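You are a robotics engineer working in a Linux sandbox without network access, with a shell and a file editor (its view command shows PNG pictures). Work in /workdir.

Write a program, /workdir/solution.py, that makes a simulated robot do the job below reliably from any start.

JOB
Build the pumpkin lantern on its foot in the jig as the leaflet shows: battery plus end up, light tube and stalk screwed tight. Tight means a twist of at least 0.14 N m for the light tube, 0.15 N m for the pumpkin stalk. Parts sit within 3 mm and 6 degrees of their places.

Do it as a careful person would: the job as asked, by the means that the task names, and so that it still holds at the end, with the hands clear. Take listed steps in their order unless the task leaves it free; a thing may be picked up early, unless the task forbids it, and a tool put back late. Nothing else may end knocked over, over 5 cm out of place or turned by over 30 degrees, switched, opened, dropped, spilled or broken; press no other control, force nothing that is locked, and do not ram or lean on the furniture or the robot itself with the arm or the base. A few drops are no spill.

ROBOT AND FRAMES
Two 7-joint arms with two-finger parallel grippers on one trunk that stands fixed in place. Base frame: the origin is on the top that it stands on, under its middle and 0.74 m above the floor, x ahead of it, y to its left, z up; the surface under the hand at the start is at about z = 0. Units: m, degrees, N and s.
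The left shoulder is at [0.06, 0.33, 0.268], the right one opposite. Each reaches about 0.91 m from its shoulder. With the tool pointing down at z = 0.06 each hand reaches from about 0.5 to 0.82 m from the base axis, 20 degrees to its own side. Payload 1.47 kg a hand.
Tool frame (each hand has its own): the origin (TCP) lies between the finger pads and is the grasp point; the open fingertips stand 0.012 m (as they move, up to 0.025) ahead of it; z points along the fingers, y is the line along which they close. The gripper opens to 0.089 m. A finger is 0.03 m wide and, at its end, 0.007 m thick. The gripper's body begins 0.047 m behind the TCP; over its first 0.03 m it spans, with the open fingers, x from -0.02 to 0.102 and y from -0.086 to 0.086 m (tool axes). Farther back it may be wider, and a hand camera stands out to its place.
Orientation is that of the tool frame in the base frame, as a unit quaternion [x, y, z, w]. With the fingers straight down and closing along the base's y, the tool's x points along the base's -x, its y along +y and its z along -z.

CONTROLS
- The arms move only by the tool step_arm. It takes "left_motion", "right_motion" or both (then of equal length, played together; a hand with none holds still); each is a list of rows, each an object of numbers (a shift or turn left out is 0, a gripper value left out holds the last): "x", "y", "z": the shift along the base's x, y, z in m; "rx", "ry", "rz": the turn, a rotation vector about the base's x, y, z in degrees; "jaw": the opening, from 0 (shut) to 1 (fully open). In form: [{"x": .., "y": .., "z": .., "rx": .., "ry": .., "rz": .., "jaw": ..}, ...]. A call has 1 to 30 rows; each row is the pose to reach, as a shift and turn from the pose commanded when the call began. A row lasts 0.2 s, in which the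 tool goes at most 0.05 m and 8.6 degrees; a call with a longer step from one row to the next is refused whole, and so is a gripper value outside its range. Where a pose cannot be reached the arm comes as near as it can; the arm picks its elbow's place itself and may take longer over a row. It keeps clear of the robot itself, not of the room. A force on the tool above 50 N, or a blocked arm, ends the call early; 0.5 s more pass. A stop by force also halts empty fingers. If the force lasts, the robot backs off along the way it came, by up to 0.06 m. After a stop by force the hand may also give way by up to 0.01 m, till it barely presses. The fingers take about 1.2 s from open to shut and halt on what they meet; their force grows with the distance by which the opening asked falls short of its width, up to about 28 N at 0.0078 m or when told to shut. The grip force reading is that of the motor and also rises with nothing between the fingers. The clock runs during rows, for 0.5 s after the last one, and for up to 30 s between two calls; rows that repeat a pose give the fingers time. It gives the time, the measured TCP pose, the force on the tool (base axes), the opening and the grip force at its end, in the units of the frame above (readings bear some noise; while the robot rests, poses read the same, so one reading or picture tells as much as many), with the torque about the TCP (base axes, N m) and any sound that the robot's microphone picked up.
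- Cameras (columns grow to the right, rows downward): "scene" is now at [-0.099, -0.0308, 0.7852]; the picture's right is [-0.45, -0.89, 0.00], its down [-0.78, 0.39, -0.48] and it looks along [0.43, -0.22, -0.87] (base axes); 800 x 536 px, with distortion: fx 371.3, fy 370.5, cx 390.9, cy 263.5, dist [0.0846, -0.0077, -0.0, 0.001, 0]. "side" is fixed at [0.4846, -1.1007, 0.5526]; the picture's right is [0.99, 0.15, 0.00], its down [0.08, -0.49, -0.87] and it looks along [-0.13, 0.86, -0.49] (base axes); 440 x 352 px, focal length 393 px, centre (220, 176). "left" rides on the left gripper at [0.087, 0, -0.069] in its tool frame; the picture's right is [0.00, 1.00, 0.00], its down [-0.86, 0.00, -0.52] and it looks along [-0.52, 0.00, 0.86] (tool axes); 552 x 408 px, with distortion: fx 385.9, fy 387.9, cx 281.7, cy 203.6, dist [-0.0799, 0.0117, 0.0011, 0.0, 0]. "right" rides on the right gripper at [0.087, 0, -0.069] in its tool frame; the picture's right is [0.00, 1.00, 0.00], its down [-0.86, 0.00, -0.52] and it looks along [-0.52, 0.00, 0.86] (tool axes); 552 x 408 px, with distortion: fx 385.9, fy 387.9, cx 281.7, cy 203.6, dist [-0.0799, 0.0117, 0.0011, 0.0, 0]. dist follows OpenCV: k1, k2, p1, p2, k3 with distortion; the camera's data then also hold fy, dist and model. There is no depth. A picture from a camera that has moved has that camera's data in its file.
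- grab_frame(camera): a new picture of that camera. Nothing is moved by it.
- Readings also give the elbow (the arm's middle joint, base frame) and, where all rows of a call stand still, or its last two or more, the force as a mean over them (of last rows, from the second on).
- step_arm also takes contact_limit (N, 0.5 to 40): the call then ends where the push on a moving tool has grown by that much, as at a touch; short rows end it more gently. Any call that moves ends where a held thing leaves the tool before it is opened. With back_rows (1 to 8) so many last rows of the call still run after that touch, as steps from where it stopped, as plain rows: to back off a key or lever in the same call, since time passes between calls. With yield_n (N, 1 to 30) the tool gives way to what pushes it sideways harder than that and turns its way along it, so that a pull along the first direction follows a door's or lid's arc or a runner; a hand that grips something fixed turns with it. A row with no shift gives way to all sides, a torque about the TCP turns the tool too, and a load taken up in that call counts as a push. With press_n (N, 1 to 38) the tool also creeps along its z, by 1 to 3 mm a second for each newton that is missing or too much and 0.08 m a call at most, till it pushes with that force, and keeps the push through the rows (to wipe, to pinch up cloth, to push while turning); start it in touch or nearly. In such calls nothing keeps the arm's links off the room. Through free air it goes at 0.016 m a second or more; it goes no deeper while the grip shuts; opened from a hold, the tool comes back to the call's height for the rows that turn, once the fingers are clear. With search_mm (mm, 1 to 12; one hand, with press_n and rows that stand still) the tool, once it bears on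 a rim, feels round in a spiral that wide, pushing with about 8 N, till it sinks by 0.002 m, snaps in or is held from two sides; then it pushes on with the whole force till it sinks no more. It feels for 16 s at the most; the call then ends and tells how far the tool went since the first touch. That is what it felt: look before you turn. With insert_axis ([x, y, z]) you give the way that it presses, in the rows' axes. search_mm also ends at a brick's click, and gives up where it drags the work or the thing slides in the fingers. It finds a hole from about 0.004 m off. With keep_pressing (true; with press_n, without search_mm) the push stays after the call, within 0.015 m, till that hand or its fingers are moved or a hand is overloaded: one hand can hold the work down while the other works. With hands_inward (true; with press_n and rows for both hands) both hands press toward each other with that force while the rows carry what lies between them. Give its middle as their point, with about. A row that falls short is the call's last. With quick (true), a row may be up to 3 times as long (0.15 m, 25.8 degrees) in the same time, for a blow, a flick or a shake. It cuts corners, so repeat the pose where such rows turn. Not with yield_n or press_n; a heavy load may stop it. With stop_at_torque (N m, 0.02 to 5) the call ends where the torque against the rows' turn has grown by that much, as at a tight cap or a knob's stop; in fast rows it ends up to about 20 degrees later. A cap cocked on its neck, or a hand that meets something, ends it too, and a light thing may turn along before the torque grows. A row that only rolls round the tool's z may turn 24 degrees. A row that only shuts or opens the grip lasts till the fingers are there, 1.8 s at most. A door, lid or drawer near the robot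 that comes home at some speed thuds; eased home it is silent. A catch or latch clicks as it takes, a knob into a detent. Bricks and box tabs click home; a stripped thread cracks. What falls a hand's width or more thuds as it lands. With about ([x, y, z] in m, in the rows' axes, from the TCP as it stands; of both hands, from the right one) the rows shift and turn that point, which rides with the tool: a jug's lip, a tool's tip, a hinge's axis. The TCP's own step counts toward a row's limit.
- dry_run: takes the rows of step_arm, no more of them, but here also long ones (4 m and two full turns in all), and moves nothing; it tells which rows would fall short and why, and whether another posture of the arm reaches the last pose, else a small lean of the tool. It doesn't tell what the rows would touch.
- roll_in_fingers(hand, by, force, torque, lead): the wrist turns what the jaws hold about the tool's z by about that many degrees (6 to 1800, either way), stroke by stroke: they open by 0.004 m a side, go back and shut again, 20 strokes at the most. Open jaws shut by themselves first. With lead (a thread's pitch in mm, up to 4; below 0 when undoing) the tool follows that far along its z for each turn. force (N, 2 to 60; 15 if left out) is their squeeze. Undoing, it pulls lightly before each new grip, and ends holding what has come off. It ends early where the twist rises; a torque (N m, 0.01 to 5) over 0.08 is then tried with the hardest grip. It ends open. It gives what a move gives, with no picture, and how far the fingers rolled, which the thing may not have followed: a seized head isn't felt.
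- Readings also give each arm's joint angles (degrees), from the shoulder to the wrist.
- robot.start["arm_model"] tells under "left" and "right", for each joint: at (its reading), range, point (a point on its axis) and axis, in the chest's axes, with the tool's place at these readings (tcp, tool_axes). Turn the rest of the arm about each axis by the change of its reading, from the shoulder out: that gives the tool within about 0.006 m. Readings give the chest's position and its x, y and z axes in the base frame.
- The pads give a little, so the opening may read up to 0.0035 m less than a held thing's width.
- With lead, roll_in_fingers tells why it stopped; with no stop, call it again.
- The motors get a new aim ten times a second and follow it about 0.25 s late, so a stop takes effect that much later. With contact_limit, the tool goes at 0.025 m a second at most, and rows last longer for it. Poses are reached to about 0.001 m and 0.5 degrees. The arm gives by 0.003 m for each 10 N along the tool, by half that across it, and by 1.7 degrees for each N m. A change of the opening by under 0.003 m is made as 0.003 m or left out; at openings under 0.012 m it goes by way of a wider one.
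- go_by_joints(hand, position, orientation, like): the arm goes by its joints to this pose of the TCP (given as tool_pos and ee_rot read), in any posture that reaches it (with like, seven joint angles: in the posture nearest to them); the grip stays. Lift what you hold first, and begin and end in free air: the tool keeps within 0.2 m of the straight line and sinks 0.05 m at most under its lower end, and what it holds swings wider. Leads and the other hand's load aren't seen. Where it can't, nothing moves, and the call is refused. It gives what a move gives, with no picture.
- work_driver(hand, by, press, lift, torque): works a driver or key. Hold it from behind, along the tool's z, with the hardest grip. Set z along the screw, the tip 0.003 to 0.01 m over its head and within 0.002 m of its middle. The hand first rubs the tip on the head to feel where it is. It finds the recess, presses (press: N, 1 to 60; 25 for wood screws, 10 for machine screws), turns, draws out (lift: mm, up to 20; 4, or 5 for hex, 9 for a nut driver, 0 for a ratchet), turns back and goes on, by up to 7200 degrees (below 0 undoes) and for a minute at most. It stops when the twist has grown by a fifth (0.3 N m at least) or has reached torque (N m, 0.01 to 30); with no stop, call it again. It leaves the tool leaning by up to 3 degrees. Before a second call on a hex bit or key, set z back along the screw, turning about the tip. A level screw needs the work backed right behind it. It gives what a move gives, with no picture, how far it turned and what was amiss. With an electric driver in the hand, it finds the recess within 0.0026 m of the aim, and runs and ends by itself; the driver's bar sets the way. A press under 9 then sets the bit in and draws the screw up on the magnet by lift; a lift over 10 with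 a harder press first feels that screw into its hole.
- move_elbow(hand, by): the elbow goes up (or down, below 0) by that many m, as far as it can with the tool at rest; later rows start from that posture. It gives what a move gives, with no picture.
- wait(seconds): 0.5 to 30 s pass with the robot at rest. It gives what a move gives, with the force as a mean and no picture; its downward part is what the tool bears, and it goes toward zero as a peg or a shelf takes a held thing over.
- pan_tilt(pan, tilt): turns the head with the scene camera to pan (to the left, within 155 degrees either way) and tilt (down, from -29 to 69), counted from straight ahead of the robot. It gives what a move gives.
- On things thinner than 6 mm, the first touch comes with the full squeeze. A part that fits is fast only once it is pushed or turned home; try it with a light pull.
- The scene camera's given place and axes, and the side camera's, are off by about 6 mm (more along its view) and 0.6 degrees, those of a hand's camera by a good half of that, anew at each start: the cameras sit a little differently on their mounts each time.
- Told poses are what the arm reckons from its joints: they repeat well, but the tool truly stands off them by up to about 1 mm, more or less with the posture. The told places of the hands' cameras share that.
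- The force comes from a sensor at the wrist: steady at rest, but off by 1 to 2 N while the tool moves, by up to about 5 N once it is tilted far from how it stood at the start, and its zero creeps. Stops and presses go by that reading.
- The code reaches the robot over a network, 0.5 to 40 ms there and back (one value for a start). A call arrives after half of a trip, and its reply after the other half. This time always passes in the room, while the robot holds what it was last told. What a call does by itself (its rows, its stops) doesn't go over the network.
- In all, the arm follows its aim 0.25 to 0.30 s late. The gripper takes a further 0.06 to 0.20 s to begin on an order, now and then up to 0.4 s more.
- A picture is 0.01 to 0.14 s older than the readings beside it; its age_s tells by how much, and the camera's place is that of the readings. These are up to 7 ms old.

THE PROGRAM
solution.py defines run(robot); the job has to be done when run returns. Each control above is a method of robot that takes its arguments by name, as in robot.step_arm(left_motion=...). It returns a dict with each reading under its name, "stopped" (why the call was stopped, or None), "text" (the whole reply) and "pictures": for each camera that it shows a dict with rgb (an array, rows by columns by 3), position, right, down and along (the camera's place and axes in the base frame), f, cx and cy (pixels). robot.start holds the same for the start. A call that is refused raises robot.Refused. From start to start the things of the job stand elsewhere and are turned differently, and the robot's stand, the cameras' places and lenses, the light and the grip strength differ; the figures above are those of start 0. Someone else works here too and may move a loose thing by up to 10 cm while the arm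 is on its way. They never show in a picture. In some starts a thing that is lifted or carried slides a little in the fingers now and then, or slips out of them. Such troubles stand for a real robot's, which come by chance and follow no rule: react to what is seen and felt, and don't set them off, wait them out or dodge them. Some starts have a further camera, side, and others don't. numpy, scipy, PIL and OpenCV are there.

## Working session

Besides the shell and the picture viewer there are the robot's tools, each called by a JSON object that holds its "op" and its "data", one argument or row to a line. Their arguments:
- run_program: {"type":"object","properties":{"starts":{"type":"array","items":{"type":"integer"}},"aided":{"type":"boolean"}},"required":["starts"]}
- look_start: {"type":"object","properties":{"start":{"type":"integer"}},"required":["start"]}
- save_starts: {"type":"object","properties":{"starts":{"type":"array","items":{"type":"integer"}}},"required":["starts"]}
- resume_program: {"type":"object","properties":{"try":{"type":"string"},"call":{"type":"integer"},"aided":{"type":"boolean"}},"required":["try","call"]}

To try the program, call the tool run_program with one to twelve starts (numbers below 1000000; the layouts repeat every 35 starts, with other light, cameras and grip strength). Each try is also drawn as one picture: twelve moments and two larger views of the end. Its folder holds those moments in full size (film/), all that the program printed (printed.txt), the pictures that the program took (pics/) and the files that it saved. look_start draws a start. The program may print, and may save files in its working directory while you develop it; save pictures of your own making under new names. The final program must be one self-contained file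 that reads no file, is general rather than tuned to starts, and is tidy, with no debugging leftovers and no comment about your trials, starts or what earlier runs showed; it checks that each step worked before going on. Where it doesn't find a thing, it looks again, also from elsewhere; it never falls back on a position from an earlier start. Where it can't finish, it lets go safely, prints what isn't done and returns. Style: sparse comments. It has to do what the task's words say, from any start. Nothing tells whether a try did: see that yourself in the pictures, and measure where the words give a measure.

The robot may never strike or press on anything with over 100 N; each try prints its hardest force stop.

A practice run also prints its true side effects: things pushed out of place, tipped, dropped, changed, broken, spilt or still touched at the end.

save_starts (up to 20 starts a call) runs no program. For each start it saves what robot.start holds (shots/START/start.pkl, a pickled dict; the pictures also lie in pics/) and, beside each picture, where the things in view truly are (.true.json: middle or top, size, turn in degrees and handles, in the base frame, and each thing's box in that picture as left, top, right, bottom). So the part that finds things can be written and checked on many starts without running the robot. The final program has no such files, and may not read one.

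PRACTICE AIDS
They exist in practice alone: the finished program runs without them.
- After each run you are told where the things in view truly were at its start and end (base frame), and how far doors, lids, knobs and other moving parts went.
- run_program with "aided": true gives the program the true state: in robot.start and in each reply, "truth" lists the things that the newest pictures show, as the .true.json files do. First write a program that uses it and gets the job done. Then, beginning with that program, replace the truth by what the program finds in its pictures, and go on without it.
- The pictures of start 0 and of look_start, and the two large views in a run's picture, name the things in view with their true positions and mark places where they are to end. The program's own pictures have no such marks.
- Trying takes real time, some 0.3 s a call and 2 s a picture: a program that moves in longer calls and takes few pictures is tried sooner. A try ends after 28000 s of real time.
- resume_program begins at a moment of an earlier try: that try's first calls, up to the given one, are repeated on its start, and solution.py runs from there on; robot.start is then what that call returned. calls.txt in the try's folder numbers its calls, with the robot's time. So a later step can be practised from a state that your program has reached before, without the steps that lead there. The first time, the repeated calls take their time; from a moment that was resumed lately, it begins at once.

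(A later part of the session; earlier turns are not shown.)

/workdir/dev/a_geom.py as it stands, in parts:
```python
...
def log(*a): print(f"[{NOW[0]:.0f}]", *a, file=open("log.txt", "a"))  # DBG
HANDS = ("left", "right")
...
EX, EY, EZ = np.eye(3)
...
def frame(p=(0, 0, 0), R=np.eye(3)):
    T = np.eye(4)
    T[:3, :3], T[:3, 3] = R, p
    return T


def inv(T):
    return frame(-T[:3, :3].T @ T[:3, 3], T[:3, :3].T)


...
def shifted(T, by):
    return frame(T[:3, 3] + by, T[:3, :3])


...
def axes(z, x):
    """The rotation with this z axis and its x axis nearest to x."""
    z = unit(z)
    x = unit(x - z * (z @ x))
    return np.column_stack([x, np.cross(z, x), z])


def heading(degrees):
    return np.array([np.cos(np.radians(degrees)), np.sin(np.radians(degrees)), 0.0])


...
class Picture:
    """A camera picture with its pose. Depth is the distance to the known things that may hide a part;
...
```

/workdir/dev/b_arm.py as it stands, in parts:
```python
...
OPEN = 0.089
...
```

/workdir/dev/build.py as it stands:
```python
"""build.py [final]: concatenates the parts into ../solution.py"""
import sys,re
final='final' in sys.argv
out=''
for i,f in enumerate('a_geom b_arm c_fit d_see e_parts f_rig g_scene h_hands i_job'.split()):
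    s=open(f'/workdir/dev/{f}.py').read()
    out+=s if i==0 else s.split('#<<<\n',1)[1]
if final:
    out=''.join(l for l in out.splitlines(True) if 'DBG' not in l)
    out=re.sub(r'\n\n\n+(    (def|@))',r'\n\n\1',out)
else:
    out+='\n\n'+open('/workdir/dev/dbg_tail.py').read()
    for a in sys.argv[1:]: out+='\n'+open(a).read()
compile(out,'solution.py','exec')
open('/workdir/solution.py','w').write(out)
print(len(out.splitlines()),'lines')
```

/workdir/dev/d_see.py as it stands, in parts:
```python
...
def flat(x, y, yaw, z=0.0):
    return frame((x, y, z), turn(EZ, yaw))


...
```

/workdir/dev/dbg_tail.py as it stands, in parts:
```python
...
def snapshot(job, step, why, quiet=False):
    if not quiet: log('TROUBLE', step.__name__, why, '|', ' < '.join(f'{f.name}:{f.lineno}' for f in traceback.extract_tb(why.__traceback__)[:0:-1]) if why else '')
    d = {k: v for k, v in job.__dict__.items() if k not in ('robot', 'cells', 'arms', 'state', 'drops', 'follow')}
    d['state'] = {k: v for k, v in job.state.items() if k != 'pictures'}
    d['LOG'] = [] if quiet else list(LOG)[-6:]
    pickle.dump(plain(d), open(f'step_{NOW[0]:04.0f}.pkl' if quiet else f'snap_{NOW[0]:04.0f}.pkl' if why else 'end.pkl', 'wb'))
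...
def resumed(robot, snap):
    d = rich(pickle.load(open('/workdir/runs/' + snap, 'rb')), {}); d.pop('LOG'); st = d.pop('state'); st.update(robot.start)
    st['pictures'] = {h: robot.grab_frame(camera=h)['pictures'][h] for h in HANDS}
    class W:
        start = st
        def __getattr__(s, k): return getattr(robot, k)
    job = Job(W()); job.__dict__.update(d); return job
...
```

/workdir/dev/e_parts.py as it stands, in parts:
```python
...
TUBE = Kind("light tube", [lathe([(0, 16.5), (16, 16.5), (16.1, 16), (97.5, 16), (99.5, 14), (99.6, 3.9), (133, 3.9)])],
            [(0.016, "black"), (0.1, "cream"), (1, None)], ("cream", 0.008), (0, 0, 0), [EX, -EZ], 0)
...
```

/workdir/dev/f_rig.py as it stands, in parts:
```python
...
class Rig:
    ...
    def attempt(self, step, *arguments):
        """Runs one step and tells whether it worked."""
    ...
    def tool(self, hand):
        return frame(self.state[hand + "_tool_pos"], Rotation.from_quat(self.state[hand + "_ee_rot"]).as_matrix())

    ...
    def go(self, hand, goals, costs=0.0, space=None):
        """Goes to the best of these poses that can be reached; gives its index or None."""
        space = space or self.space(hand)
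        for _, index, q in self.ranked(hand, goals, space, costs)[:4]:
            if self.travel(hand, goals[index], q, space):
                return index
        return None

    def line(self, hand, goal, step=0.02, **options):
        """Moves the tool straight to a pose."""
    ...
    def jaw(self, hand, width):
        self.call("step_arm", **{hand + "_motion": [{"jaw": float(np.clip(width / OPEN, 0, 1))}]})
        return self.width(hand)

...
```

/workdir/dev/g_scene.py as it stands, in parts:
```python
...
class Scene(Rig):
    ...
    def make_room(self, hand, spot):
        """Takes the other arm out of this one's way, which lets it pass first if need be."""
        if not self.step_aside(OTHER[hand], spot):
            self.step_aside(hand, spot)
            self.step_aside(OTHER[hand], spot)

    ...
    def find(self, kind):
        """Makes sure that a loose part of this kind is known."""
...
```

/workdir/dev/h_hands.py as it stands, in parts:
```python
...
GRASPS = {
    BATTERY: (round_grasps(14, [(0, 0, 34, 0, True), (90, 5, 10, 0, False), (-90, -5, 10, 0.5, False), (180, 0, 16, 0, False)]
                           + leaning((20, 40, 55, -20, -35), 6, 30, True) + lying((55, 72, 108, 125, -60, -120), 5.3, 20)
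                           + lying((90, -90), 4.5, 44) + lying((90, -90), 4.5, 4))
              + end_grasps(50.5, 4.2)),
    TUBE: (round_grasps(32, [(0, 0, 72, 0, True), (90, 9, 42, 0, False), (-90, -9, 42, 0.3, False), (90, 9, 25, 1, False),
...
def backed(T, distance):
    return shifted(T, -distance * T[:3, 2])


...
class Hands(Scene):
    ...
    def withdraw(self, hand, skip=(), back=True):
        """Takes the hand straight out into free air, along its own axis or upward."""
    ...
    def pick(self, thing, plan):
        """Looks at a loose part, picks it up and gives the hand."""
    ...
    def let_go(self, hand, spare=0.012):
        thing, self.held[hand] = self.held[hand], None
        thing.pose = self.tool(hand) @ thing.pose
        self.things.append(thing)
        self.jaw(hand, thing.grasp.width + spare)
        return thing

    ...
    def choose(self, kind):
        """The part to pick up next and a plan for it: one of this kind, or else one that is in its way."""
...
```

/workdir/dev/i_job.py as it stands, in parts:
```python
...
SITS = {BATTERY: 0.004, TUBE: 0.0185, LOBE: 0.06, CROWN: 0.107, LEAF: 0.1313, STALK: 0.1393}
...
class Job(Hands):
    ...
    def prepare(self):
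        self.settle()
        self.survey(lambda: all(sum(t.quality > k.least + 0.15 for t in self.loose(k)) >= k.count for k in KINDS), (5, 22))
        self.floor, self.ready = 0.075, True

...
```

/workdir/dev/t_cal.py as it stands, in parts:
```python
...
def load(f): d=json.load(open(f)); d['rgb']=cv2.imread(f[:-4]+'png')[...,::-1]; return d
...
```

```bash
ls -lt /tmp/*.py | head -8; cd /workdir/dev; cat i_job.py; cat dbg_tail.py; sed -n 268,300p h_hands.py
```

```text
-rw-r--r-- 1 agent agent   588 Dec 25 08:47 /tmp/r.py
-rw-r--r-- 1 agent agent   919 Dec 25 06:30 /tmp/t5.py
-rw-r--r-- 1 agent agent   950 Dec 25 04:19 /tmp/t3.py
-rw-r--r-- 1 agent agent  2949 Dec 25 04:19 /tmp/e.py
-rw-r--r-- 1 agent agent  1235 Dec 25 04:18 /tmp/t7.py
-rw-r--r-- 1 agent agent   501 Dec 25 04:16 /tmp/t8.py
-rw-r--r-- 1 agent agent  2373 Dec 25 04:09 /tmp/t6.py
-rw-r--r-- 1 agent agent   734 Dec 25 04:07 /tmp/t4.py
from h_hands import *
#<<<


# ---------------------------------------------------------------- the lantern

ORDER = (BATTERY, TUBE, LOBE, CROWN, LEAF, STALK)
# The height of each part's origin over the foot's underside where it meets a rim, and where it sits.
MEETS = {BATTERY: 0.032, TUBE: 0.032, LOBE: 0.074, CROWN: 0.152, LEAF: 0.152, STALK: 0.152}
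SITS = {BATTERY: 0.004, TUBE: 0.0185, LOBE: 0.06, CROWN: 0.107, LEAF: 0.1313, STALK: 0.1393}
# Pitch and length of each thread in mm, and the twist to tighten it with in N m.
THREADS = {TUBE: (2.0, 6.0, 0.21), STALK: (1.25, 7.1, 0.22)}
# The last twist in N m, how often it is to be felt, and the step in degrees by which it is reached.
FIRM = {TUBE: (0.26, 1, 0.6), STALK: (0.24, 3, 2.5)}
# The stalk takes the leaf along, so the leaf is put on this many degrees ahead and set straight at the end.
LEAF_LEAD = 27
BLADE = [Grasp([31, 0, -4], -EZ, side * EX, 32) for side in (1, -1)]


class Job(Hands):
    """Puts the parts on the foot in the leaflet's order."""

    ready, finished, unsure = False, False, None

    def placed(self, kind):
        return [t for t in self.things if t.kind is kind and t.placed]

    def due(self):
        return [kind for kind in ORDER if len(self.placed(kind)) < kind.count]

    def places(self, hand, kind, flipped=False):
        """The poses in which the next part of this kind may sit."""
        foot = self.foot[hand] @ flat(0, 0, 0, SITS[kind])
        if kind is not LOBE:
            return [foot @ flat(0, 0, a) for a in ([LEAF_LEAD] if kind is LEAF else range(0, 360, 30))]
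        slots = [foot @ flat(0, 0, a) @ frame(SLOT_RADIUS * EX, turn(EX, 180 * flipped)) for a in range(0, 360, 60)]
        return [T for T in slots if all(gap(T, t.pose)[0] > 0.015 for t in self.placed(LOBE))]

    def hover(self, hand):
        """Carries the part to free air over a place for it, and gives that place."""
        thing = self.held[hand]
        self.make_room(hand, self.foot[hand][:3, 3])
        near = self.space(hand, self.width(hand) + 0.006, None, ("foot", "wood"), margin=-0.001, floor=0.01)
        places = self.places(hand, thing.kind, thing.pose[2, 2] > 0)
        # Slots beside a loose lobe are filled last, to leave room for gripping it.
        crowding = [sum(40 * max(0.17 - np.linalg.norm((t.centre() - T[:3, 3])[:2]), 0) for t in self.loose(LOBE)) for T in places]
        for _, i, q in self.ranked(hand, np.array(places) @ inv(thing.pose), near, crowding)[:30]:
            out = self.way_out(hand, places[i] @ inv(thing.pose), q, near, self.space(hand), [EZ])
            if out and self.travel(hand, *out):
                return places[i]
        raise Trouble(f"the {thing.kind.name} cannot be brought to its place")

    def bring(self, hand):
        """Lowers the part to just over its place, and gives that place."""
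        thing = self.held[hand]
        kind, place, assumed = thing.kind, self.hover(hand), thing.pose
        self.examine(hand)
        if not serves(thing):
            raise Trouble(f"the {kind.name} has slid in the {hand} hand")
        if gap(assumed, thing.pose)[0] > 0.006:
            place = self.hover(hand)
        held = self.tool(hand) @ thing.pose
        if kind not in (LOBE, LEAF):
            place = place @ flat(0, 0, bearing(place[:3, :3].T @ held[:3, 0]))
        goal = place @ inv(thing.pose)
        self.line(hand, shifted(goal, (held[2, 3] - place[2, 3]) * EZ))
        if self.line(hand, shifted(goal, (MEETS[kind] - SITS[kind] + 0.006) * EZ), 0.005, contact_limit=5)["stopped"]:
            self.say(hand, "early", place)  # DBG
            raise Trouble(f"the {kind.name} met something above its place")
        return place

    def insert(self, hand, place):
        """Lowers the part till it sits or meets its thread, and feels for the way where it bears on a rim."""
        kind = self.held[hand].kind
        goal = shifted(place @ inv(self.held[hand].pose), THREADS.get(kind, (0, 0))[1] / 1000 * EZ)
        rim = MEETS[kind] - SITS[kind]
        for k in range(9 if kind is LOBE else 4):
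            if k > 1 and kind is LOBE and self.tool(hand)[2, 3] - goal[2, 3] > rim / 2:
                aside = 0.001 * np.sqrt(k - 1) * heading(137.5 * k)
                self.line(hand, shifted(goal, aside + (rim + 0.002) * EZ), 0.003)
            elif k % 2 and kind is not LOBE:
                self.call("step_arm", **{hand + "_motion": [{"z": 0}] * 5}, press_n=8, search_mm=3 + k, insert_axis=[0, 0, -1])
                self.say(hand, "felt", place)  # DBG
            deep = frame([*self.tool(hand)[:2, 3], goal[2, 3] - 0.008], goal[:3, :3])
            reply = self.line(hand, deep, 0.004, contact_limit=10 if kind is LOBE and k < 2 else 7)
            self.say(hand, "down", place)  # DBG
            self.call("wait", seconds=0.5)
            self.say(hand, "rest", place)  # DBG
            short = self.tool(hand)[2, 3] - goal[2, 3]
            if not reply["stopped"] and self.force(hand)[2] < 3:
                raise Trouble(f"the {kind.name} met nothing at its place")
            if short < (0.002 if kind is STALK and k == 0 else 0.003) or kind is TUBE and k == 1 and short < rim:
                return
        raise Trouble(f"the {kind.name} does not go into its place")

    def say(self, hand, what, place=None):  # DBG
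        base = self.foot[hand] if place is None else place  # DBG
        p = (inv(base) @ self.tool(hand) @ (self.held[hand].pose if self.held[hand] else np.eye(4)))[:3, 3]  # DBG
        extra = [l[:110] for l in self.state["text"].split("\n") if not l.startswith(("left", "right", "chest", "head", "t:", "stopped", "truth"))]  # DBG
        log(what, hand, p * 1000, "F", self.force(hand), "M", np.array(self.state[hand + "_moment"]), self.width(hand), bool(self.state["stopped"]), extra)  # DBG

    def roll(self, hand, kind, degrees, firmness=1.0):
        """Turns a threaded part by up to so many degrees, below 0 to undo it; gives why it stopped before."""
        pitch, _, torque = THREADS[kind]
        sense, left = int(np.sign(degrees)), abs(degrees)
        while left > 30:
            reply = self.call("roll_in_fingers", hand=hand, by=sense * min(1800, left), force=20,
                              torque=firmness * torque, lead=sense * pitch)
            self.say(hand, "roll")  # DBG
            if reply["stopped"]:
                return reply["stopped"]
            left -= max(abs(reply["fingers rolled"]), 180)
        return ""

    def tighten(self, hand, thing):
        """Gives a part its last degrees slowly, since a fast stop springs back; tells whether it is tight."""
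        def spin(degrees, rows):
            self.call("step_arm", **{hand + "_motion": [{"rz": degrees * min(k / (rows - 2), 1)} for k in range(1, rows + 1)]})
            return self.state[hand + "_moment"][2]

        firm, times, step = FIRM[thing.kind]
        self.jaw(hand, thing.grasp.width + 0.014)
        wrist = np.degrees(self.joints(hand)[6]) * self.arms[hand].spin[6] @ self.arms[hand].rest[:3, 2]
        zero, twists = spin(np.clip(wrist - 70, 0, 100), 14), []
        self.jaw(hand, 0)
        while len(twists) * step < 85 and sum(t > firm for t in twists) < times:
            twists.append(spin(-step, 3) - zero)
            log("tighten", twists[-1], 0, self.yaws(len(twists) - 1))  # DBG
        self.jaw(hand, thing.grasp.width + 0.012)
        return max(twists) > THREADS[thing.kind][2] - 0.04

    def yaws(self, k=0):  # DBG
        if k % 5: return ""  # DBG
        truth = self.robot.grab_frame(camera="scene").get("truth") if "truth" in self.robot.start else None  # DBG
        return {t["name"][-5:]: t["yaw"] for t in truth or [] if t["name"][-4:] in ("leaf", "foot", "tube", "talk", "rown")}  # DBG

    def feel_top(self, hand, top):
        """By how much the shut fingertips find the top of the lantern higher than this point."""
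        R = self.tool(hand)[:3, :3]
        goal = frame(top + finger_reach(0) * EZ, axes(-EZ, R[:, 0]))
        self.line(hand, shifted(self.tool(hand), (goal[2, 3] + 0.016 - self.tool(hand)[2, 3]) * EZ), 0.015)
        self.jaw(hand, 0)
        self.line(hand, shifted(goal, -0.005 * EZ), 0.004, contact_limit=3)
        return self.tool(hand)[2, 3] - goal[2, 3]

    def screw(self, hand, place):
        """Screws the part tight and feels that it is down; else takes it off again."""
        thing = self.held[hand]
        kind, here = thing.kind, self.tool(hand)
        pitch, length, _ = THREADS[kind]
        degrees = 360 * int(length / pitch + 3)
        start = here @ thing.pose
        coaxial = frame([*start[:2, 3], start[2, 3] + thing.grasp.pose[2, 3]], axes(-EZ, here[:3, 0]))
        self.held[hand] = None
        if gap(here, coaxial)[0] > 0.002 or gap(here, coaxial)[1] > 2:
            log("recentre", gap(here, coaxial))  # DBG
            self.jaw(hand, thing.grasp.width + 0.008)
            self.line(hand, coaxial, 0.002)
        thing.pose, thing.placed = place, True
        self.things.append(thing)
        self.unsure = f"the {kind.name} is caught on its thread"
        tight = "rose to the torque" in self.roll(hand, kind, degrees) and self.tighten(hand, thing)
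        grip = self.tool(hand)
        proud = self.feel_top(hand, apply(place, kind.shape.vertices[:, 2].max() * EZ))
        log("proud", proud * 1000, tight)  # DBG
        self.line(hand, shifted(self.tool(hand), 0.01 * EZ))
        if tight and abs(proud) < 0.0025:
            self.unsure = None
            return
        if proud > -0.004:
            self.jaw(hand, thing.grasp.width + 0.012)
            self.line(hand, grip, 0.005, contact_limit=6)
            if "come off" not in self.roll(hand, kind, -degrees - 720, 2.0):
                raise Trouble(self.unsure)
            thing.pose, thing.placed, self.held[hand] = inv(coaxial) @ start, False, thing
        self.things.remove(thing)
        self.unsure = None
        raise Trouble(f"the {kind.name} did not screw down")

    def review(self, hand):
        """Looks at the lantern, and strikes off the parts that do not show in their places."""
        parts = [t for t in self.things if t.placed]
        top = apply(self.foot[hand], 0.6 * max(SITS[t.kind] for t in parts) * EZ)
        tree = {t: cKDTree(np.vstack([apply(u.pose, u.kind.points) for u in parts if u is not t] + [self.solids["foot"]])) for t in parts}
        out, doubtful = bearing(top - self.arms[hand].shoulder), [t for t in parts if t.kind not in THREADS]
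        for azimuth in (0, 120, 240):
            pic = self.view(hand, top, [(d, out + azimuth + a, s, abs(a) / 60 + abs(s - 20) / 20 + 5 * d)
                                        for d in (0.26, 0.32) for a in range(-180, 180, 30) for s in (12, 20, 30)])
            if pic is None:
                break
            shares = {t: self.showing(pic, t, tree[t]) for t in doubtful}
            log("yaws", [(t["name"][-5:], t["yaw"]) for t in self.truth or [] if t["name"][-4:] in ("leaf", "foot", "tube")], round(bearing(self.foot[hand][:3, 0]), 1))  # DBG
            log("review", [(t.kind.name, round(float(s), 2)) for t, s in shares.items()])  # DBG
            doubtful = [t for t in doubtful if shares[t] < 0.6]
            if not doubtful:
                return
        if pic:
            self.things = [t for t in self.things if t not in doubtful]
            raise Trouble("not in its place: " + ", ".join(t.kind.name for t in doubtful))

    @staticmethod
    def showing(pic, thing, others):
        """The share of a part's visible surface that has its colour; 1 if it is covered."""
        kind = thing.kind
        points, normals = apply(thing.pose, kind.points), kind.normals @ thing.pose[:3, :3].T
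        toward, px = unit(pic.pose[:3, 3] - points), pic.project(points)
        sight = points + np.arange(0.002, 0.12, 0.003)[:, None, None] * toward
        clear = (((normals * toward).sum(1) > 0.25) & (others.query(sight, distance_upper_bound=0.005)[0].min(0) > 0.0035)
                 & pic.inside(px) & (sample(pic.hidden, px) == 0))
        right = np.concatenate([sample(soft(pic, name), px)[which & clear] for name, which in kind.colours(kind.points)])
        return right.mean() if len(right) > 8 else 1.0

    @staticmethod
    def sighted(kind, pics, place):
        """The part as the pictures show it near this place, where a leaf may point any way."""
        if kind is LEAF:
            poses = [place @ flat(0, 0, a) for a in range(0, 360, 2)]
            blades = np.array([apply(T, kind.points[kind.points[:, 0] > 0.018]) for T in poses])
            place = poses[sum(sample(soft(pic, "lime"), pic.project(blades)).sum(1) for pic in pics).argmax()]
        return fit(kind, pics, place, place, np.array([0.002, 0.002, 0.002, 0.03, 0.03, 0.1 if kind.symmetry else 1e-4]))

    def fell_in(self, kind, spot):
        """Looks whether a part that was lost at this spot has dropped into its place, and gives the hand that saw it there."""
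        hand = self.by_shoulder(spot)[0]
        top = apply(self.foot[hand], (SITS[kind] + 0.03 * (kind is BATTERY)) * EZ)
        if kind in THREADS or kind is not self.due()[0] or np.linalg.norm((spot - top)[:2]) > 0.08:
            return None
        pics = [self.inspect(hand, top, bearing(top - spot))]
        pics.append(self.inspect(hand, top, bearing(pics[0].pose[:3, 2])))
        for place in self.places(hand, kind)[:6 if kind is LOBE else 1]:
            seen = self.sighted(kind, pics, place)
            log("fell", kind.name, f"q{seen.quality:.2f} s{seen.shown:.2f}", (seen.pose - place)[:3, 3] * 1000, angle(seen.pose[:3, 2], EZ), self.versus(seen))  # DBG
            if seen.quality > 0.55 and seen.shown > 0.25 and gap(seen.pose, place)[0] < 0.003 and angle(seen.pose[:3, 2], EZ) < 4:
                seen.placed = True
                self.things = [t for t in self.things if t.kind is not kind or np.linalg.norm(t.centre() - seen.centre()) > 0.03]
                self.things.append(seen)
                self.lost = None
                return hand
        return None

    def leaf_yaw(self, hand):
        """Looks at the leaf, and gives the degrees by which it points off the foot's x axis."""
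        leaf, = self.placed(LEAF)
        place = self.foot[hand] @ flat(0, 0, 0, SITS[LEAF])
        for k in range(5):
            pic = self.view(hand, apply(leaf.pose, 0.02 * EX), [
                (d, bearing(leaf.pose[:3, 0]) + a, s, abs(abs(a) - 180) / 90 + s / 20 + 10 * d + self.rng.uniform(0, k))
                for d in (0.2, 0.25, 0.31) for a in range(-180, 180, 30) for s in (8, 18, 30)])
            if pic:
                self.screen(pic, [t for t in self.things if t.kind is not STALK])
                seen = self.sighted(LEAF, [pic], place)
                yaw = bearing(place[:3, :3].T @ seen.pose[:3, 0])
                log("leaf", f"q{seen.quality:.2f} s{seen.shown:.2f} yaw {yaw:.1f}", (seen.pose - place)[:3, 3] * 1000, self.yaws(), round(bearing(self.foot[hand][:3, 0]), 1))  # DBG
                if seen.quality > 0.4:
                    leaf.pose = place @ flat(0, 0, yaw)
                    return yaw
        raise Trouble("the leaf is not seen on the lantern")

    def grip_blade(self, hand, leaf):
        tools = [leaf.pose @ grasp.pose for grasp in BLADE]
        self.jaw(hand, 0.046)
        near = self.space(hand, 0.046, None, self.placed(LEAF) + self.placed(STALK), margin=0.0, floor=0.01)
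        for _, i, q in self.ranked(hand, tools, near)[:10]:
            out = self.way_out(hand, tools[i], q, near, self.space(hand), [EZ])
            if out and self.travel(hand, *out):
                self.close_in(hand, tools[i], 4)
                return self.grip(hand, BLADE[i])
        raise Trouble(f"the {hand} hand cannot get to the leaf")

    def turn_leaf(self, hand, wanted):
        """Turns the leaf by its blade to point so many degrees off the foot's x axis, and gives what it shows then.

        Under the stalk it is only turned clockwise, which cannot undo a thread."""
        leaf, = self.placed(LEAF)
        self.make_room(hand, leaf.centre())
        for _ in range(7):
            yaw = self.leaf_yaw(hand)
            by = float(np.clip(wrap(wanted - yaw), -45, 45))
            if abs(by) < 2.5 or by > 0 and self.placed(STALK):
                return yaw
            self.grip_blade(hand, leaf)
            rows = int(abs(by) / 3) + 1
            self.call("step_arm", **{hand + "_motion": [{"rz": by * min((k + 1) / rows, 1)} for k in range(rows + 2)]},
                      about=(leaf.pose - self.tool(hand))[:3, 3].tolist(), contact_limit=7)
            self.say(hand, "turned")  # DBG
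            self.jaw(hand, 0.046)
            leaf.pose = leaf.pose @ flat(0, 0, by)
            self.withdraw(hand, self.placed(LEAF) + self.placed(STALK), back=False)
        raise Trouble("the leaf does not turn")

    def lead_leaf(self, hand):
        if not self.attempt(self.turn_leaf, hand, LEAF_LEAD):
            self.recover()

    def finish(self):
        hand = self.by_distance(self.foot["left"][:3, 3])[self.failures % 2]
        yaw = self.turn_leaf(hand, 0.5)
        self.review(hand)
        self.finished, self.unsure = True, f"the leaf points {yaw:.0f} degrees off" if abs(yaw) > 6 else None

    def add(self, kind):
        hand = self.lost and self.fell_in(*self.lost)
        if not hand:
            hand = self.fetch(kind)
            if kind is STALK and self.failures:
                self.lead_leaf(OTHER[hand])
            place = self.bring(hand)
            self.insert(hand, place)
            if kind in THREADS:
                self.screw(hand, place)
            else:
                thing = self.let_go(hand, 0.006)
                thing.pose, thing.placed = place, True
            self.withdraw(hand, self.placed(kind), back=False)
        if kind is LEAF:
            self.lead_leaf(hand)
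        if kind is TUBE:
            self.remeasure_foot()
        elif kind not in self.due() and kind is not STALK:
            self.review(hand)

    def recover(self):
        """Brings both hands back into free air."""
        for hand in sorted(HANDS, key=lambda h: self.held[h] is not None):
            if not self.held[hand] and self.state[hand + "_gripper_force"] > 5:
                self.jaw(hand, self.width(hand) + 0.012)
            if self.held[hand]:
                self.held[hand].misses += 1
            self.withdraw(hand, back=not self.held[hand])

    def prepare(self):
        self.settle()
        self.survey(lambda: all(sum(t.quality > k.least + 0.15 for t in self.loose(k)) >= k.count for k in KINDS), (5, 22))
        self.floor, self.ready = 0.075, True

    def build(self):
        while not self.finished and not self.unsure and self.failures < 20:
            left = sum(not t.placed for t in self.things)  # DBG
            log("=== add", [k.name for k in self.due()[:1]], left)  # DBG
            self.snapshot(None, None, True)  # DBG
            step = [self.prepare] if not self.ready else [self.add, self.due()[0]] if self.due() else [self.finish]
            if self.attempt(*step):
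                self.failures = 0
            else:
                self.failures += 1
                self.attempt(self.recover)
        for hand in HANDS:
            if self.held[hand]:
                self.attempt(self.put_down, hand)
            self.attempt(self.step_aside, hand, self.foot.get(hand, frame(0.35 * EX))[:3, 3])
        undone = [self.unsure] * bool(self.unsure) + [f"the {kind.name} is not on" for kind in self.due()]
        undone += ["the leaf is not set straight"] * (not self.finished)
        print("Not done: " + "; ".join(undone) if undone else "The lantern is built.")


def run(robot):
    Job(robot).build()
import pickle, traceback, time, copy
OBJ = {('k', k.name): k for k in KINDS}; OBJ.update({('g', k.name, i): g for k in KINDS for i, g in enumerate(GRASPS[k])}); IDS = {id(v): k for k, v in OBJ.items()}
def plain(o):
    if id(o) in IDS: return ('OBJ', IDS[id(o)])
    if isinstance(o, (Thing, Picture)): return (type(o).__name__, id(o), {k: plain(v) for k, v in o.__dict__.items() if k != 'cache'})
    if isinstance(o, dict): return {k: plain(v) for k, v in o.items()}
    if isinstance(o, list): return [plain(v) for v in o]
    if isinstance(o, tuple): return ('tuple', [plain(v) for v in o])
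    return o
def snapshot(job, step, why, quiet=False):
    if not quiet: log('TROUBLE', step.__name__, why, '|', ' < '.join(f'{f.name}:{f.lineno}' for f in traceback.extract_tb(why.__traceback__)[:0:-1]) if why else '')
    d = {k: v for k, v in job.__dict__.items() if k not in ('robot', 'cells', 'arms', 'state', 'drops', 'follow')}
    d['state'] = {k: v for k, v in job.state.items() if k != 'pictures'}
    d['LOG'] = [] if quiet else list(LOG)[-6:]
    pickle.dump(plain(d), open(f'step_{NOW[0]:04.0f}.pkl' if quiet else f'snap_{NOW[0]:04.0f}.pkl' if why else 'end.pkl', 'wb'))
Job.snapshot = snapshot
def run(robot):
    t0 = time.time(); job = Job(robot); job.build()
    log('cpu', time.process_time(), 'wall', t0 % 1e4, time.time() - t0, 'MB', resource.getrusage(0).ru_maxrss // 1024); snapshot(job, run, None)

def versus(job, seen):
    V = seen.kind.shape.vertices; c = apply(seen.pose, (V.min(0) + V.max(0)) / 2)
    ts = [t for t in getattr(job, 'truth', None) or [] if seen.kind.name in t['name']]
    if not ts: return ''
    t = min(ts, key=lambda t: np.linalg.norm(c - t['centre']))
    return f"| err {(c - t['centre']) * 1000} tilt {angle(seen.pose[:3, 2], EZ):.0f}/{t['tilt']}"
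Job.versus = versus

PRESS = ['']
def trace(job, name, arguments, reply):
    press = ''.join(l for l in reply['text'].split('\n') if 'hardest press' in l)
    if name != 'wait':
        print(f"{NOW[0]:.1f}", name, arguments.get('hand', ''), *[np.degrees(job.joints(h)).round().astype(int).tolist() for h in HANDS], np.round(arguments.get('like', [])).astype(int).tolist(), file=open('moves.txt', 'a'))
    if press != PRESS[0]: PRESS[0] = press; log('PRESS', name, press)
Job.trace = trace
def rich(o, seen):
    if isinstance(o, tuple):
        if o[0] == 'OBJ': return OBJ.get(o[1])
        if o[0] == 'tuple': return tuple(rich(v, seen) for v in o[1])
        if o[1] not in seen:
            c = {'Thing': Thing, 'Picture': Picture}[o[0]]; x = seen[o[1]] = c.__new__(c); x.__dict__.update(rich(o[2], seen))
            if c is Picture: x.cache = {}
        return seen[o[1]]
    if isinstance(o, dict): return {k: rich(v, seen) for k, v in o.items()}
    if isinstance(o, list): return [rich(v, seen) for v in o]
    return o
def resumed(robot, snap):
    d = rich(pickle.load(open('/workdir/runs/' + snap, 'rb')), {}); d.pop('LOG'); st = d.pop('state'); st.update(robot.start)
    st['pictures'] = {h: robot.grab_frame(camera=h)['pictures'][h] for h in HANDS}
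    class W:
        start = st
        def __getattr__(s, k): return getattr(robot, k)
    job = Job(W()); job.__dict__.update(d); return job
def finish(job):
    job.ready = True; job.build(); snapshot(job, run, None)
                near = self.space(hand, opening, None, (thing,), margin=0.001, floor=0)
                log("pick", kind.name, hand, f"q{thing.quality:.2f} d{distance * 1000:.1f} a{degrees:.1f} tilt{angle(goal[:3, 2], -EZ):.0f} w{grasp.width}", grasp.final, thing.centre(), near.hand_slack([goal, backed(goal, 0.015)]) * 1000, self.versus(thing))  # DBG
                if distance < 0.012 and degrees < 15 and near.hand_slack([goal, backed(goal, 0.015)]).min() >= 0:
                    self.line(hand, backed(goal, 0.025))
                    self.in_vain.append((kind, thing.pose))
                    thing.berth = min(thing.berth + 0.002, 0.007)
                    self.close_in(hand, goal)
                    self.things.remove(thing)
                    self.lost = kind, thing.centre()
                    self.grip(hand, grasp)
                    self.in_vain, self.lost = [], None
                    self.hold(hand, thing, thing.pose, grasp, goal)
                    self.draw_out(hand)
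                    self.withdraw(hand, back=False)
                    return hand
            self.withdraw(hand)
        if plan is None:
            thing.berth = max(thing.berth - 0.001, 0.0015)
            if thing.misses > 1 and not self.plan_pick(thing, HANDS):
                self.nudge(thing)
        raise Trouble(f"no way was found to grip the {kind.name}")

    def nearest_grasp(self, thing, grasp, planned):
        """The grasp on the part as it is seen now, with the part's frame turned so that it is nearest to the plan."""
        wanted = planned @ inv(grasp.pose)
        if thing.kind is LOBE:
            turns = [np.eye(4), frame(R=turn(EX, 180))]
        elif thing.kind is LEAF:
            turns = [np.eye(4)]
        else:
            turns = [flat(0, 0, bearing(thing.pose[:3, :3].T @ wanted[:3, 0]))]
        same = min((thing.pose @ T for T in turns), key=lambda T: gap(T, wanted)[1])
        if thing.kind is not STALK:
```

```bash
cd /workdir/dev; python3 - <<'E'
import json, numpy as np
d=json.load(open('/workdir/runs/065_start3029/pics/160_right.json')); print(d)
def bp(u,v,z):
    r=np.array(d['right'])*(u-d['cx'])/d['f']+np.array(d['down'])*(v-d['cy'])/d['f']+np.array(d['along'])
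    p=np.array(d['position']); return p+r*(z-p[2])/r[2]
a,b=bp(268,125,0.016),bp(140,150,0.02)
print(a,b,np.degrees(np.arctan2(*(b-a)[1::-1])))
E
grep -n "def space" -A32 f_rig.py; grep -n "def line" -A30 f_rig.py | head -60; grep -n "^TUBE" -A8 e_parts.py
```

```text
{'position': [0.7203, -0.1335, 0.2897], 'right': [0.878, -0.4788, -0.0021], 'down': [-0.4615, -0.8476, 0.2618], 'along': [-0.1271, -0.2289, -0.9651], 'f': 385.9, 'cx': 281.7, 'cy': 203.6, 'fy': 387.9, 'dist': [-0.0799, 0.0117, 0.0011, 0.0, 0], 'model': 'radial', 'age_s': 0.097}
[ 0.7030257  -0.14405265  0.016     ] [ 0.61643072 -0.11607848  0.02      ] 162.0971503379702
97:    def space(self, hand, width=None, load="held", skip=(), other=None, **margins):
98-        """The obstacles for one arm; other is a planned (joints, tool pose, opening) of the second arm."""
99-        second = OTHER[hand]
100-        q, tool, opening = other or (self.joints(second), self.tool(second), self.width(second))
101-        points = [apply(tool, hand_points(opening))] + [p for name, p in self.solids.items() if name not in skip]
102-        points += [apply(t.pose, t.kind.points) for t in self.things if t not in skip]
103-        theirs, mine = self.held[second], self.held[hand]
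104-        if theirs and "held" not in skip:
105-            points.append(apply(tool @ theirs.pose, theirs.kind.points))
106-        if isinstance(load, str):
107-            load = apply(mine.pose, mine.kind.hull) if mine else None
108-        margins.setdefault("floor", self.floor)
109-        return Space(self.arms[hand], np.vstack(points), self.balls(q, second), self.walls,
110-                     self.width(hand) if width is None else width, load, **margins)
111-
112-    def ranked(self, hand, goals, space, costs=0.0):
113-        """Clear postures for these tool poses, best first, as (cost, index of the goal, joints)."""
114-        goals = np.asarray(goals)
115-        costs = np.zeros(len(goals)) + costs
116-        free = np.flatnonzero(space.hand_slack(goals) >= 0)
117-        if not len(free):
118-            return []
119-        arm = self.arms[hand]
120-        q, index = arm.postures(goals[free])
121-        if not len(q):
122-            return []
123-        index, slack = free[index], space.slack(q)
124-        cost = costs[index] + arm.strain(q) + 0.25 * np.abs(q - self.joints(hand)).max(1)
125-        return [(cost[k], index[k], q[k]) for k in np.argsort(cost) if slack[k] >= 0]
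126-
127-    def travel(self, hand, goal, q, space=None):
128-        """Goes by a planned way to this pose and posture; False if there is none."""
129-        space = space or self.space(hand)
172:    def line(self, hand, goal, step=0.02, **options):
173-        """Moves the tool straight to a pose."""
174-        here = self.tool(hand)
175-        distance, degrees = gap(here, goal)
176-        n = int(np.clip(np.ceil(max(distance / step, degrees / 6)), 1, 30))
177-        whole = np.r_[goal[:3, 3] - here[:3, 3], np.degrees(rotvec(goal[:3, :3] @ here[:3, :3].T))]
178-        rows = [dict(zip(("x", "y", "z", "rx", "ry", "rz"), (whole * (k + 1) / n).tolist())) for k in range(n)]
179-        return self.call("step_arm", **{hand + "_motion": rows}, **options)
180-
181-    def jaw(self, hand, width):
182-        self.call("step_arm", **{hand + "_motion": [{"jaw": float(np.clip(width / OPEN, 0, 1))}]})
183-        return self.width(hand)
184-
185-    def view_pose(self, hand, target, distance, azimuth, slant):
186-        """The tool pose from which the camera looks at a point along this azimuth, so many degrees off the plumb."""
187-        R = turn(np.cross(EZ, heading(azimuth)), -slant) @ axes(-EZ, np.cross(EZ, heading(azimuth)))
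188-        return frame(target - distance * R[:, 2], R) @ inv(self.camera[hand])
73:TUBE = Kind("light tube", [lathe([(0, 16.5), (16, 16.5), (16.1, 16), (97.5, 16), (99.5, 14), (99.6, 3.9), (133, 3.9)])],
74-            [(0.016, "black"), (0.1, "cream"), (1, None)], ("cream", 0.008), (0, 0, 0), [EX, -EZ], 0)
75-LOBE = Kind("lobe", lobe_lofts(), [(1, "orange")], ("orange", 0.008), (1, -1.3, 0), [(1, 0, 0.19), (-0.6, 0.8, 0), -EX], 360, 6)
76-CROWN = Kind("crown", [lathe([(0, 43.6), (8, 43.6), (14.4, 38.6), (14.5, 13), (24.4, 13)], 40)],
77-             [(1, "green")], ("green", 0.012), (-0.6, 1.2, -0.6), [-EZ, EZ, (0.36, 0, 1)], 0)
78-LEAF = Kind("leaf", leaf_lofts(), [(1, "lime")], ("lime", 0.005), (0, 1, -1.3), [-EZ, (0.147, 0, 1)], 360)
79-STALK = Kind("stalk", [lathe([(0, 13.5), (3, 13.5), (8, 12.2), (16, 11.25), (24, 11), (32, 11.4)], 28, 0.065)],
80-             [(1, "brown")], ("brown", 0.006), (1, 0, -1), [-EZ, (1, 0, 0.07), EZ], 360 / 7, least=0.6)
81-KINDS = (LOBE, CROWN, LEAF, TUBE, STALK, BATTERY)
```

```bash
cd /workdir/dev; cat > /tmp/r.py <<'E'
def run(robot):
    job = resumed(robot, '057_start719/step_0136.pkl')
    job.mount = {h: np.eye(4) for h in HANDS}; job.tones = {}; job.foot = {}; job.votes *= 0
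    keep = [t for t in job.things if t.placed]; job.things = keep
    job.camera = {h: inv(job.tool(h)) @ Picture(job.state["pictures"][h]).told for h in HANDS}
    for h in HANDS: job.jaw(h, OPEN)
    job.prepare()
    for t in keep: t.pose = job.foot["right"] @ flat(0, 0, 0, SITS[t.kind])
    job.snapshot(None, None, True)
    saved = GRASPS[TUBE]; GRASPS[TUBE] = [g for g in saved if g.cost == 8.0 and g.pose[2, 2] > 0.3]
    for k in range(5):
        if any(job.held.values()): break
        job.attempt(lambda: (job.find(TUBE), job.pick(*job.choose(TUBE))))
    GRASPS[TUBE] = saved
    hand = next(h for h in HANDS if job.held[h]); thing = job.held[hand]
    way = heading(162)
    base = frame([0.703, -0.144, 0.021], axes(way, -EZ))
    pose = min((base @ flat(0, 0, a) for a in range(0, 360, 5)), key=lambda T: (T @ inv(thing.pose))[2, 2])
    goal = pose @ inv(thing.pose); out = shifted(goal, -0.11 * way)
    log('stage', hand, goal)
    job.make_room(hand, out[:3, 3])
    log('go', job.go(hand, [shifted(out, 0.12 * EZ)], [0]))
    job.line(hand, out, 0.01); log(job.line(hand, goal, 0.005, contact_limit=4)['stopped'])
    job.line(hand, shifted(job.tool(hand), -0.006 * EZ), 0.003, contact_limit=2.5)
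    job.let_go(hand); job.line(hand, backed(job.tool(hand), 0.06)); job.withdraw(hand, (thing,))
    job.things.remove(thing); job.lost = TUBE, np.array([0.66, -0.14, 0.02])
    job.snapshot(None, None, True)
    for k in range(5):
        if job.attempt(job.add, TUBE): break
        job.failures += 1; job.attempt(job.recover)
E
python3 build.py /tmp/r.py; grep -n "def go" -A16 f_rig.py; grep -n "def attempt" -A16 f_rig.py
```

```text
2591 lines
164:    def go(self, hand, goals, costs=0.0, space=None):
165-        """Goes to the best of these poses that can be reached; gives its index or None."""
166-        space = space or self.space(hand)
167-        for _, index, q in self.ranked(hand, goals, space, costs)[:4]:
168-            if self.travel(hand, goals[index], q, space):
169-                return index
170-        return None
171-
172-    def line(self, hand, goal, step=0.02, **options):
173-        """Moves the tool straight to a pose."""
174-        here = self.tool(hand)
175-        distance, degrees = gap(here, goal)
176-        n = int(np.clip(np.ceil(max(distance / step, degrees / 6)), 1, 30))
177-        whole = np.r_[goal[:3, 3] - here[:3, 3], np.degrees(rotvec(goal[:3, :3] @ here[:3, :3].T))]
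178-        rows = [dict(zip(("x", "y", "z", "rx", "ry", "rz"), (whole * (k + 1) / n).tolist())) for k in range(n)]
179-        return self.call("step_arm", **{hand + "_motion": rows}, **options)
180-
40:    def attempt(self, step, *arguments):
41-        """Runs one step and tells whether it worked."""
42-        try:
43-            step(*arguments)
44-            return True
45-        except Exception as why:
46-            print(f"{step.__name__}: {why}")
47-            self.snapshot(step, why)  # DBG
48-            return False
49-
50-    def tool(self, hand):
51-        return frame(self.state[hand + "_tool_pos"], Rotation.from_quat(self.state[hand + "_ee_rot"]).as_matrix())
52-
53-    def joints(self, hand):
54-        return np.radians(self.state[hand + "_joint angles"])
55-
56-    def width(self, hand):
```

{"op": "resume_program", "data": {
  "try": "065_start3029",
  "call": 115
}}

```text
start 3029: the program ran to its end; ended at 595 s after 196 calls; force stops 0; side effects: none; picture: runs/069_start3029/film.png
truly, at the start (base frame, m): battery middle [0.099, 0.128, 0.025], turned 164.0 degrees; pumpkin lobe middle [0.185, -0.031, 0.019], turned 6.0 degrees; pumpkin lobe middle [0.252, -0.297, 0.019], turned 67.0 degrees; pumpkin lobe middle [0.312, -0.089, 0.019], turned -64.0 degrees; pumpkin lobe middle [0.411, -0.511, 0.019], turned 26.0 degrees; pumpkin lobe middle [0.598, -0.354, 0.019], turned 28.0 degrees; pumpkin lobe middle [0.372, -0.058, 0.019], turned -144.0 degrees; pumpkin crown middle [0.175, 0.089, 0.012], turned 138.0 degrees; pumpkin leaf middle [0.506, -0.424, 0.004], turned 169.0 degrees; light tube middle [0.5, -0.214, 0.016], turned -53.0 degrees; pumpkin stalk middle [0.728, -0.367, 0.016], turned 178.0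 degrees; lantern leaflet middle [0.558, 0.06, 0.133], turned -54.0 degrees; lantern foot middle [0.375, -0.191, 0.016], turned -45.0 degrees
truly, at the end (base frame, m): battery middle [0.374, -0.191, 0.029], turned 64.0 degrees; pumpkin lobe middle [0.185, -0.031, 0.019], turned 6.0 degrees; pumpkin lobe middle [0.252, -0.297, 0.019], turned 67.0 degrees; pumpkin lobe middle [0.312, -0.089, 0.019], turned -64.0 degrees; pumpkin lobe middle [0.411, -0.511, 0.019], turned 26.0 degrees; pumpkin lobe middle [0.598, -0.354, 0.019], turned 28.0 degrees; pumpkin lobe middle [0.372, -0.058, 0.019], turned -144.0 degrees; pumpkin crown middle [0.175, 0.089, 0.012], turned 138.0 degrees; pumpkin leaf middle [0.506, -0.424, 0.004], turned 169.0 degrees; light tube middle [0.375, -0.191, 0.085], turned 43.0 degrees; pumpkin stalk middle [0.728, -0.367, 0.016], turned 178.0 degrees; lantern foot middle [0.375, -0.191, 0.016], turned -47.0 degrees; lantern leaflet middle [0.558, 0.06, 0.133], turned -54.0 degrees
<lambda>: no way was found to grip the light tube
<lambda>: no way was found to grip the light tube
<lambda>: no way was found to grip the light tube
<lambda>: the light tube is not where it was
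```

```bash
cd /workdir; cut -c1-220 runs/069_start3029/log.txt | grep -v "forces\|tighten"
```

```text
[204] fingers 0.14269920267942043 1.0
[204] cal right 5 0.95 [1.49 4.15 1.5 ] [ 0.08  0.64 -0.25] [ 374.02 -191.62    0.  ] 15.882113762551487
[225] fingers 0.060279724393722686 1.0
[225] cal left 5 0.94 [-2.48  1.21  2.19] [-0.28  0.11 -0.19] [ 373.49 -190.94   -0.11] 15.768409903712074
[269] TROUBLE <lambda> no way was found to grip the light tube | pick:1855 < <lambda>:2574
[304] nudge right [ 0.51 -0.21  0.02] [-0.01  0.06  0.  ] 0.0
[315] TROUBLE <lambda> no way was found to grip the light tube | pick:1855 < <lambda>:2574
[356] nudge left [ 0.49 -0.17  0.02] [-0.01 -0.08  0.  ] 0.0
[368] TROUBLE <lambda> no way was found to grip the light tube | pick:1855 < <lambda>:2574
[375] TROUBLE <lambda> the light tube is not where it was | pick:1813 < <lambda>:2574
[385] pick light tube right q0.84 d1.6 a0.2 tilt30 w0.032 False [ 0.51 -0.21  0.02] [6.64 6.59] 
[391] grip right 0.0321 27.9
[393] stage right [[-0.82  0.31 -0.48  0.7 ]
 [ 0.27  0.95  0.15 -0.14]
 [ 0.5   0.   -0.87  0.04]
 [ 0.    0.    0.    1.  ]]
[393] go None
[396] None
[404] look_for light tube [ 0.66 -0.14  0.01] 1 [(array([ 0.62, -0.19,  0.02]), np.float64(0.92))]
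[415] pick light tube right q0.87 d0.4 a0.4 tilt20 w0.032 False [ 0.62 -0.19  0.02] [ 3.29 15.  ] 
[420] grip right 0.0321 27.5
[436] held light tube right ['l', 'r'] q0.84 s1.00 [0.37 0.99 0.54] [-0.29  0.3  -0.51] 
[440] grip left 0.0321 28.0
[456] held light tube left ['l', 'r'] q0.81 s0.75 [0.72 0.5  0.87] [ 0.08  0.57 -0.14] 
[461] down left [-0.61 -0.06  4.48] F [-0.1  0.2  0.8] M [0.01 0.06 0.02] 0.0321 True []
[462] rest left [-0.35 -0.13  4.58] F [ 0.7 -1.2 -0.2] M [-0.07 -0.01  0.01] 0.0321 False []
[528] roll left [  1.06   1.48 117.71] F [ 0.2 -0.2  0. ] M [0.03 0.01 0.01] 0.0476 False ['fingers rolled: 1070.0', 'strokes: 7']
[549] stopped roll_in_fingers the twist at the wrist rose to the torque asked for
[549] roll left [  0.98   0.99 118.01] F [-0.2  0.1  0. ] M [-0.02 -0.06  0.02] 0.0476 True ['fingers rolled: 1.0', 'strokes: 2']
[568] proud -0.14832047892740507 True
[579] foot left 2 0.77 [-0.01  0.86  0.25] -2.83201998282481
[595] foot right 2 0.97 [ 0.07  0.47 -0.01] -2.8451346018534274
```

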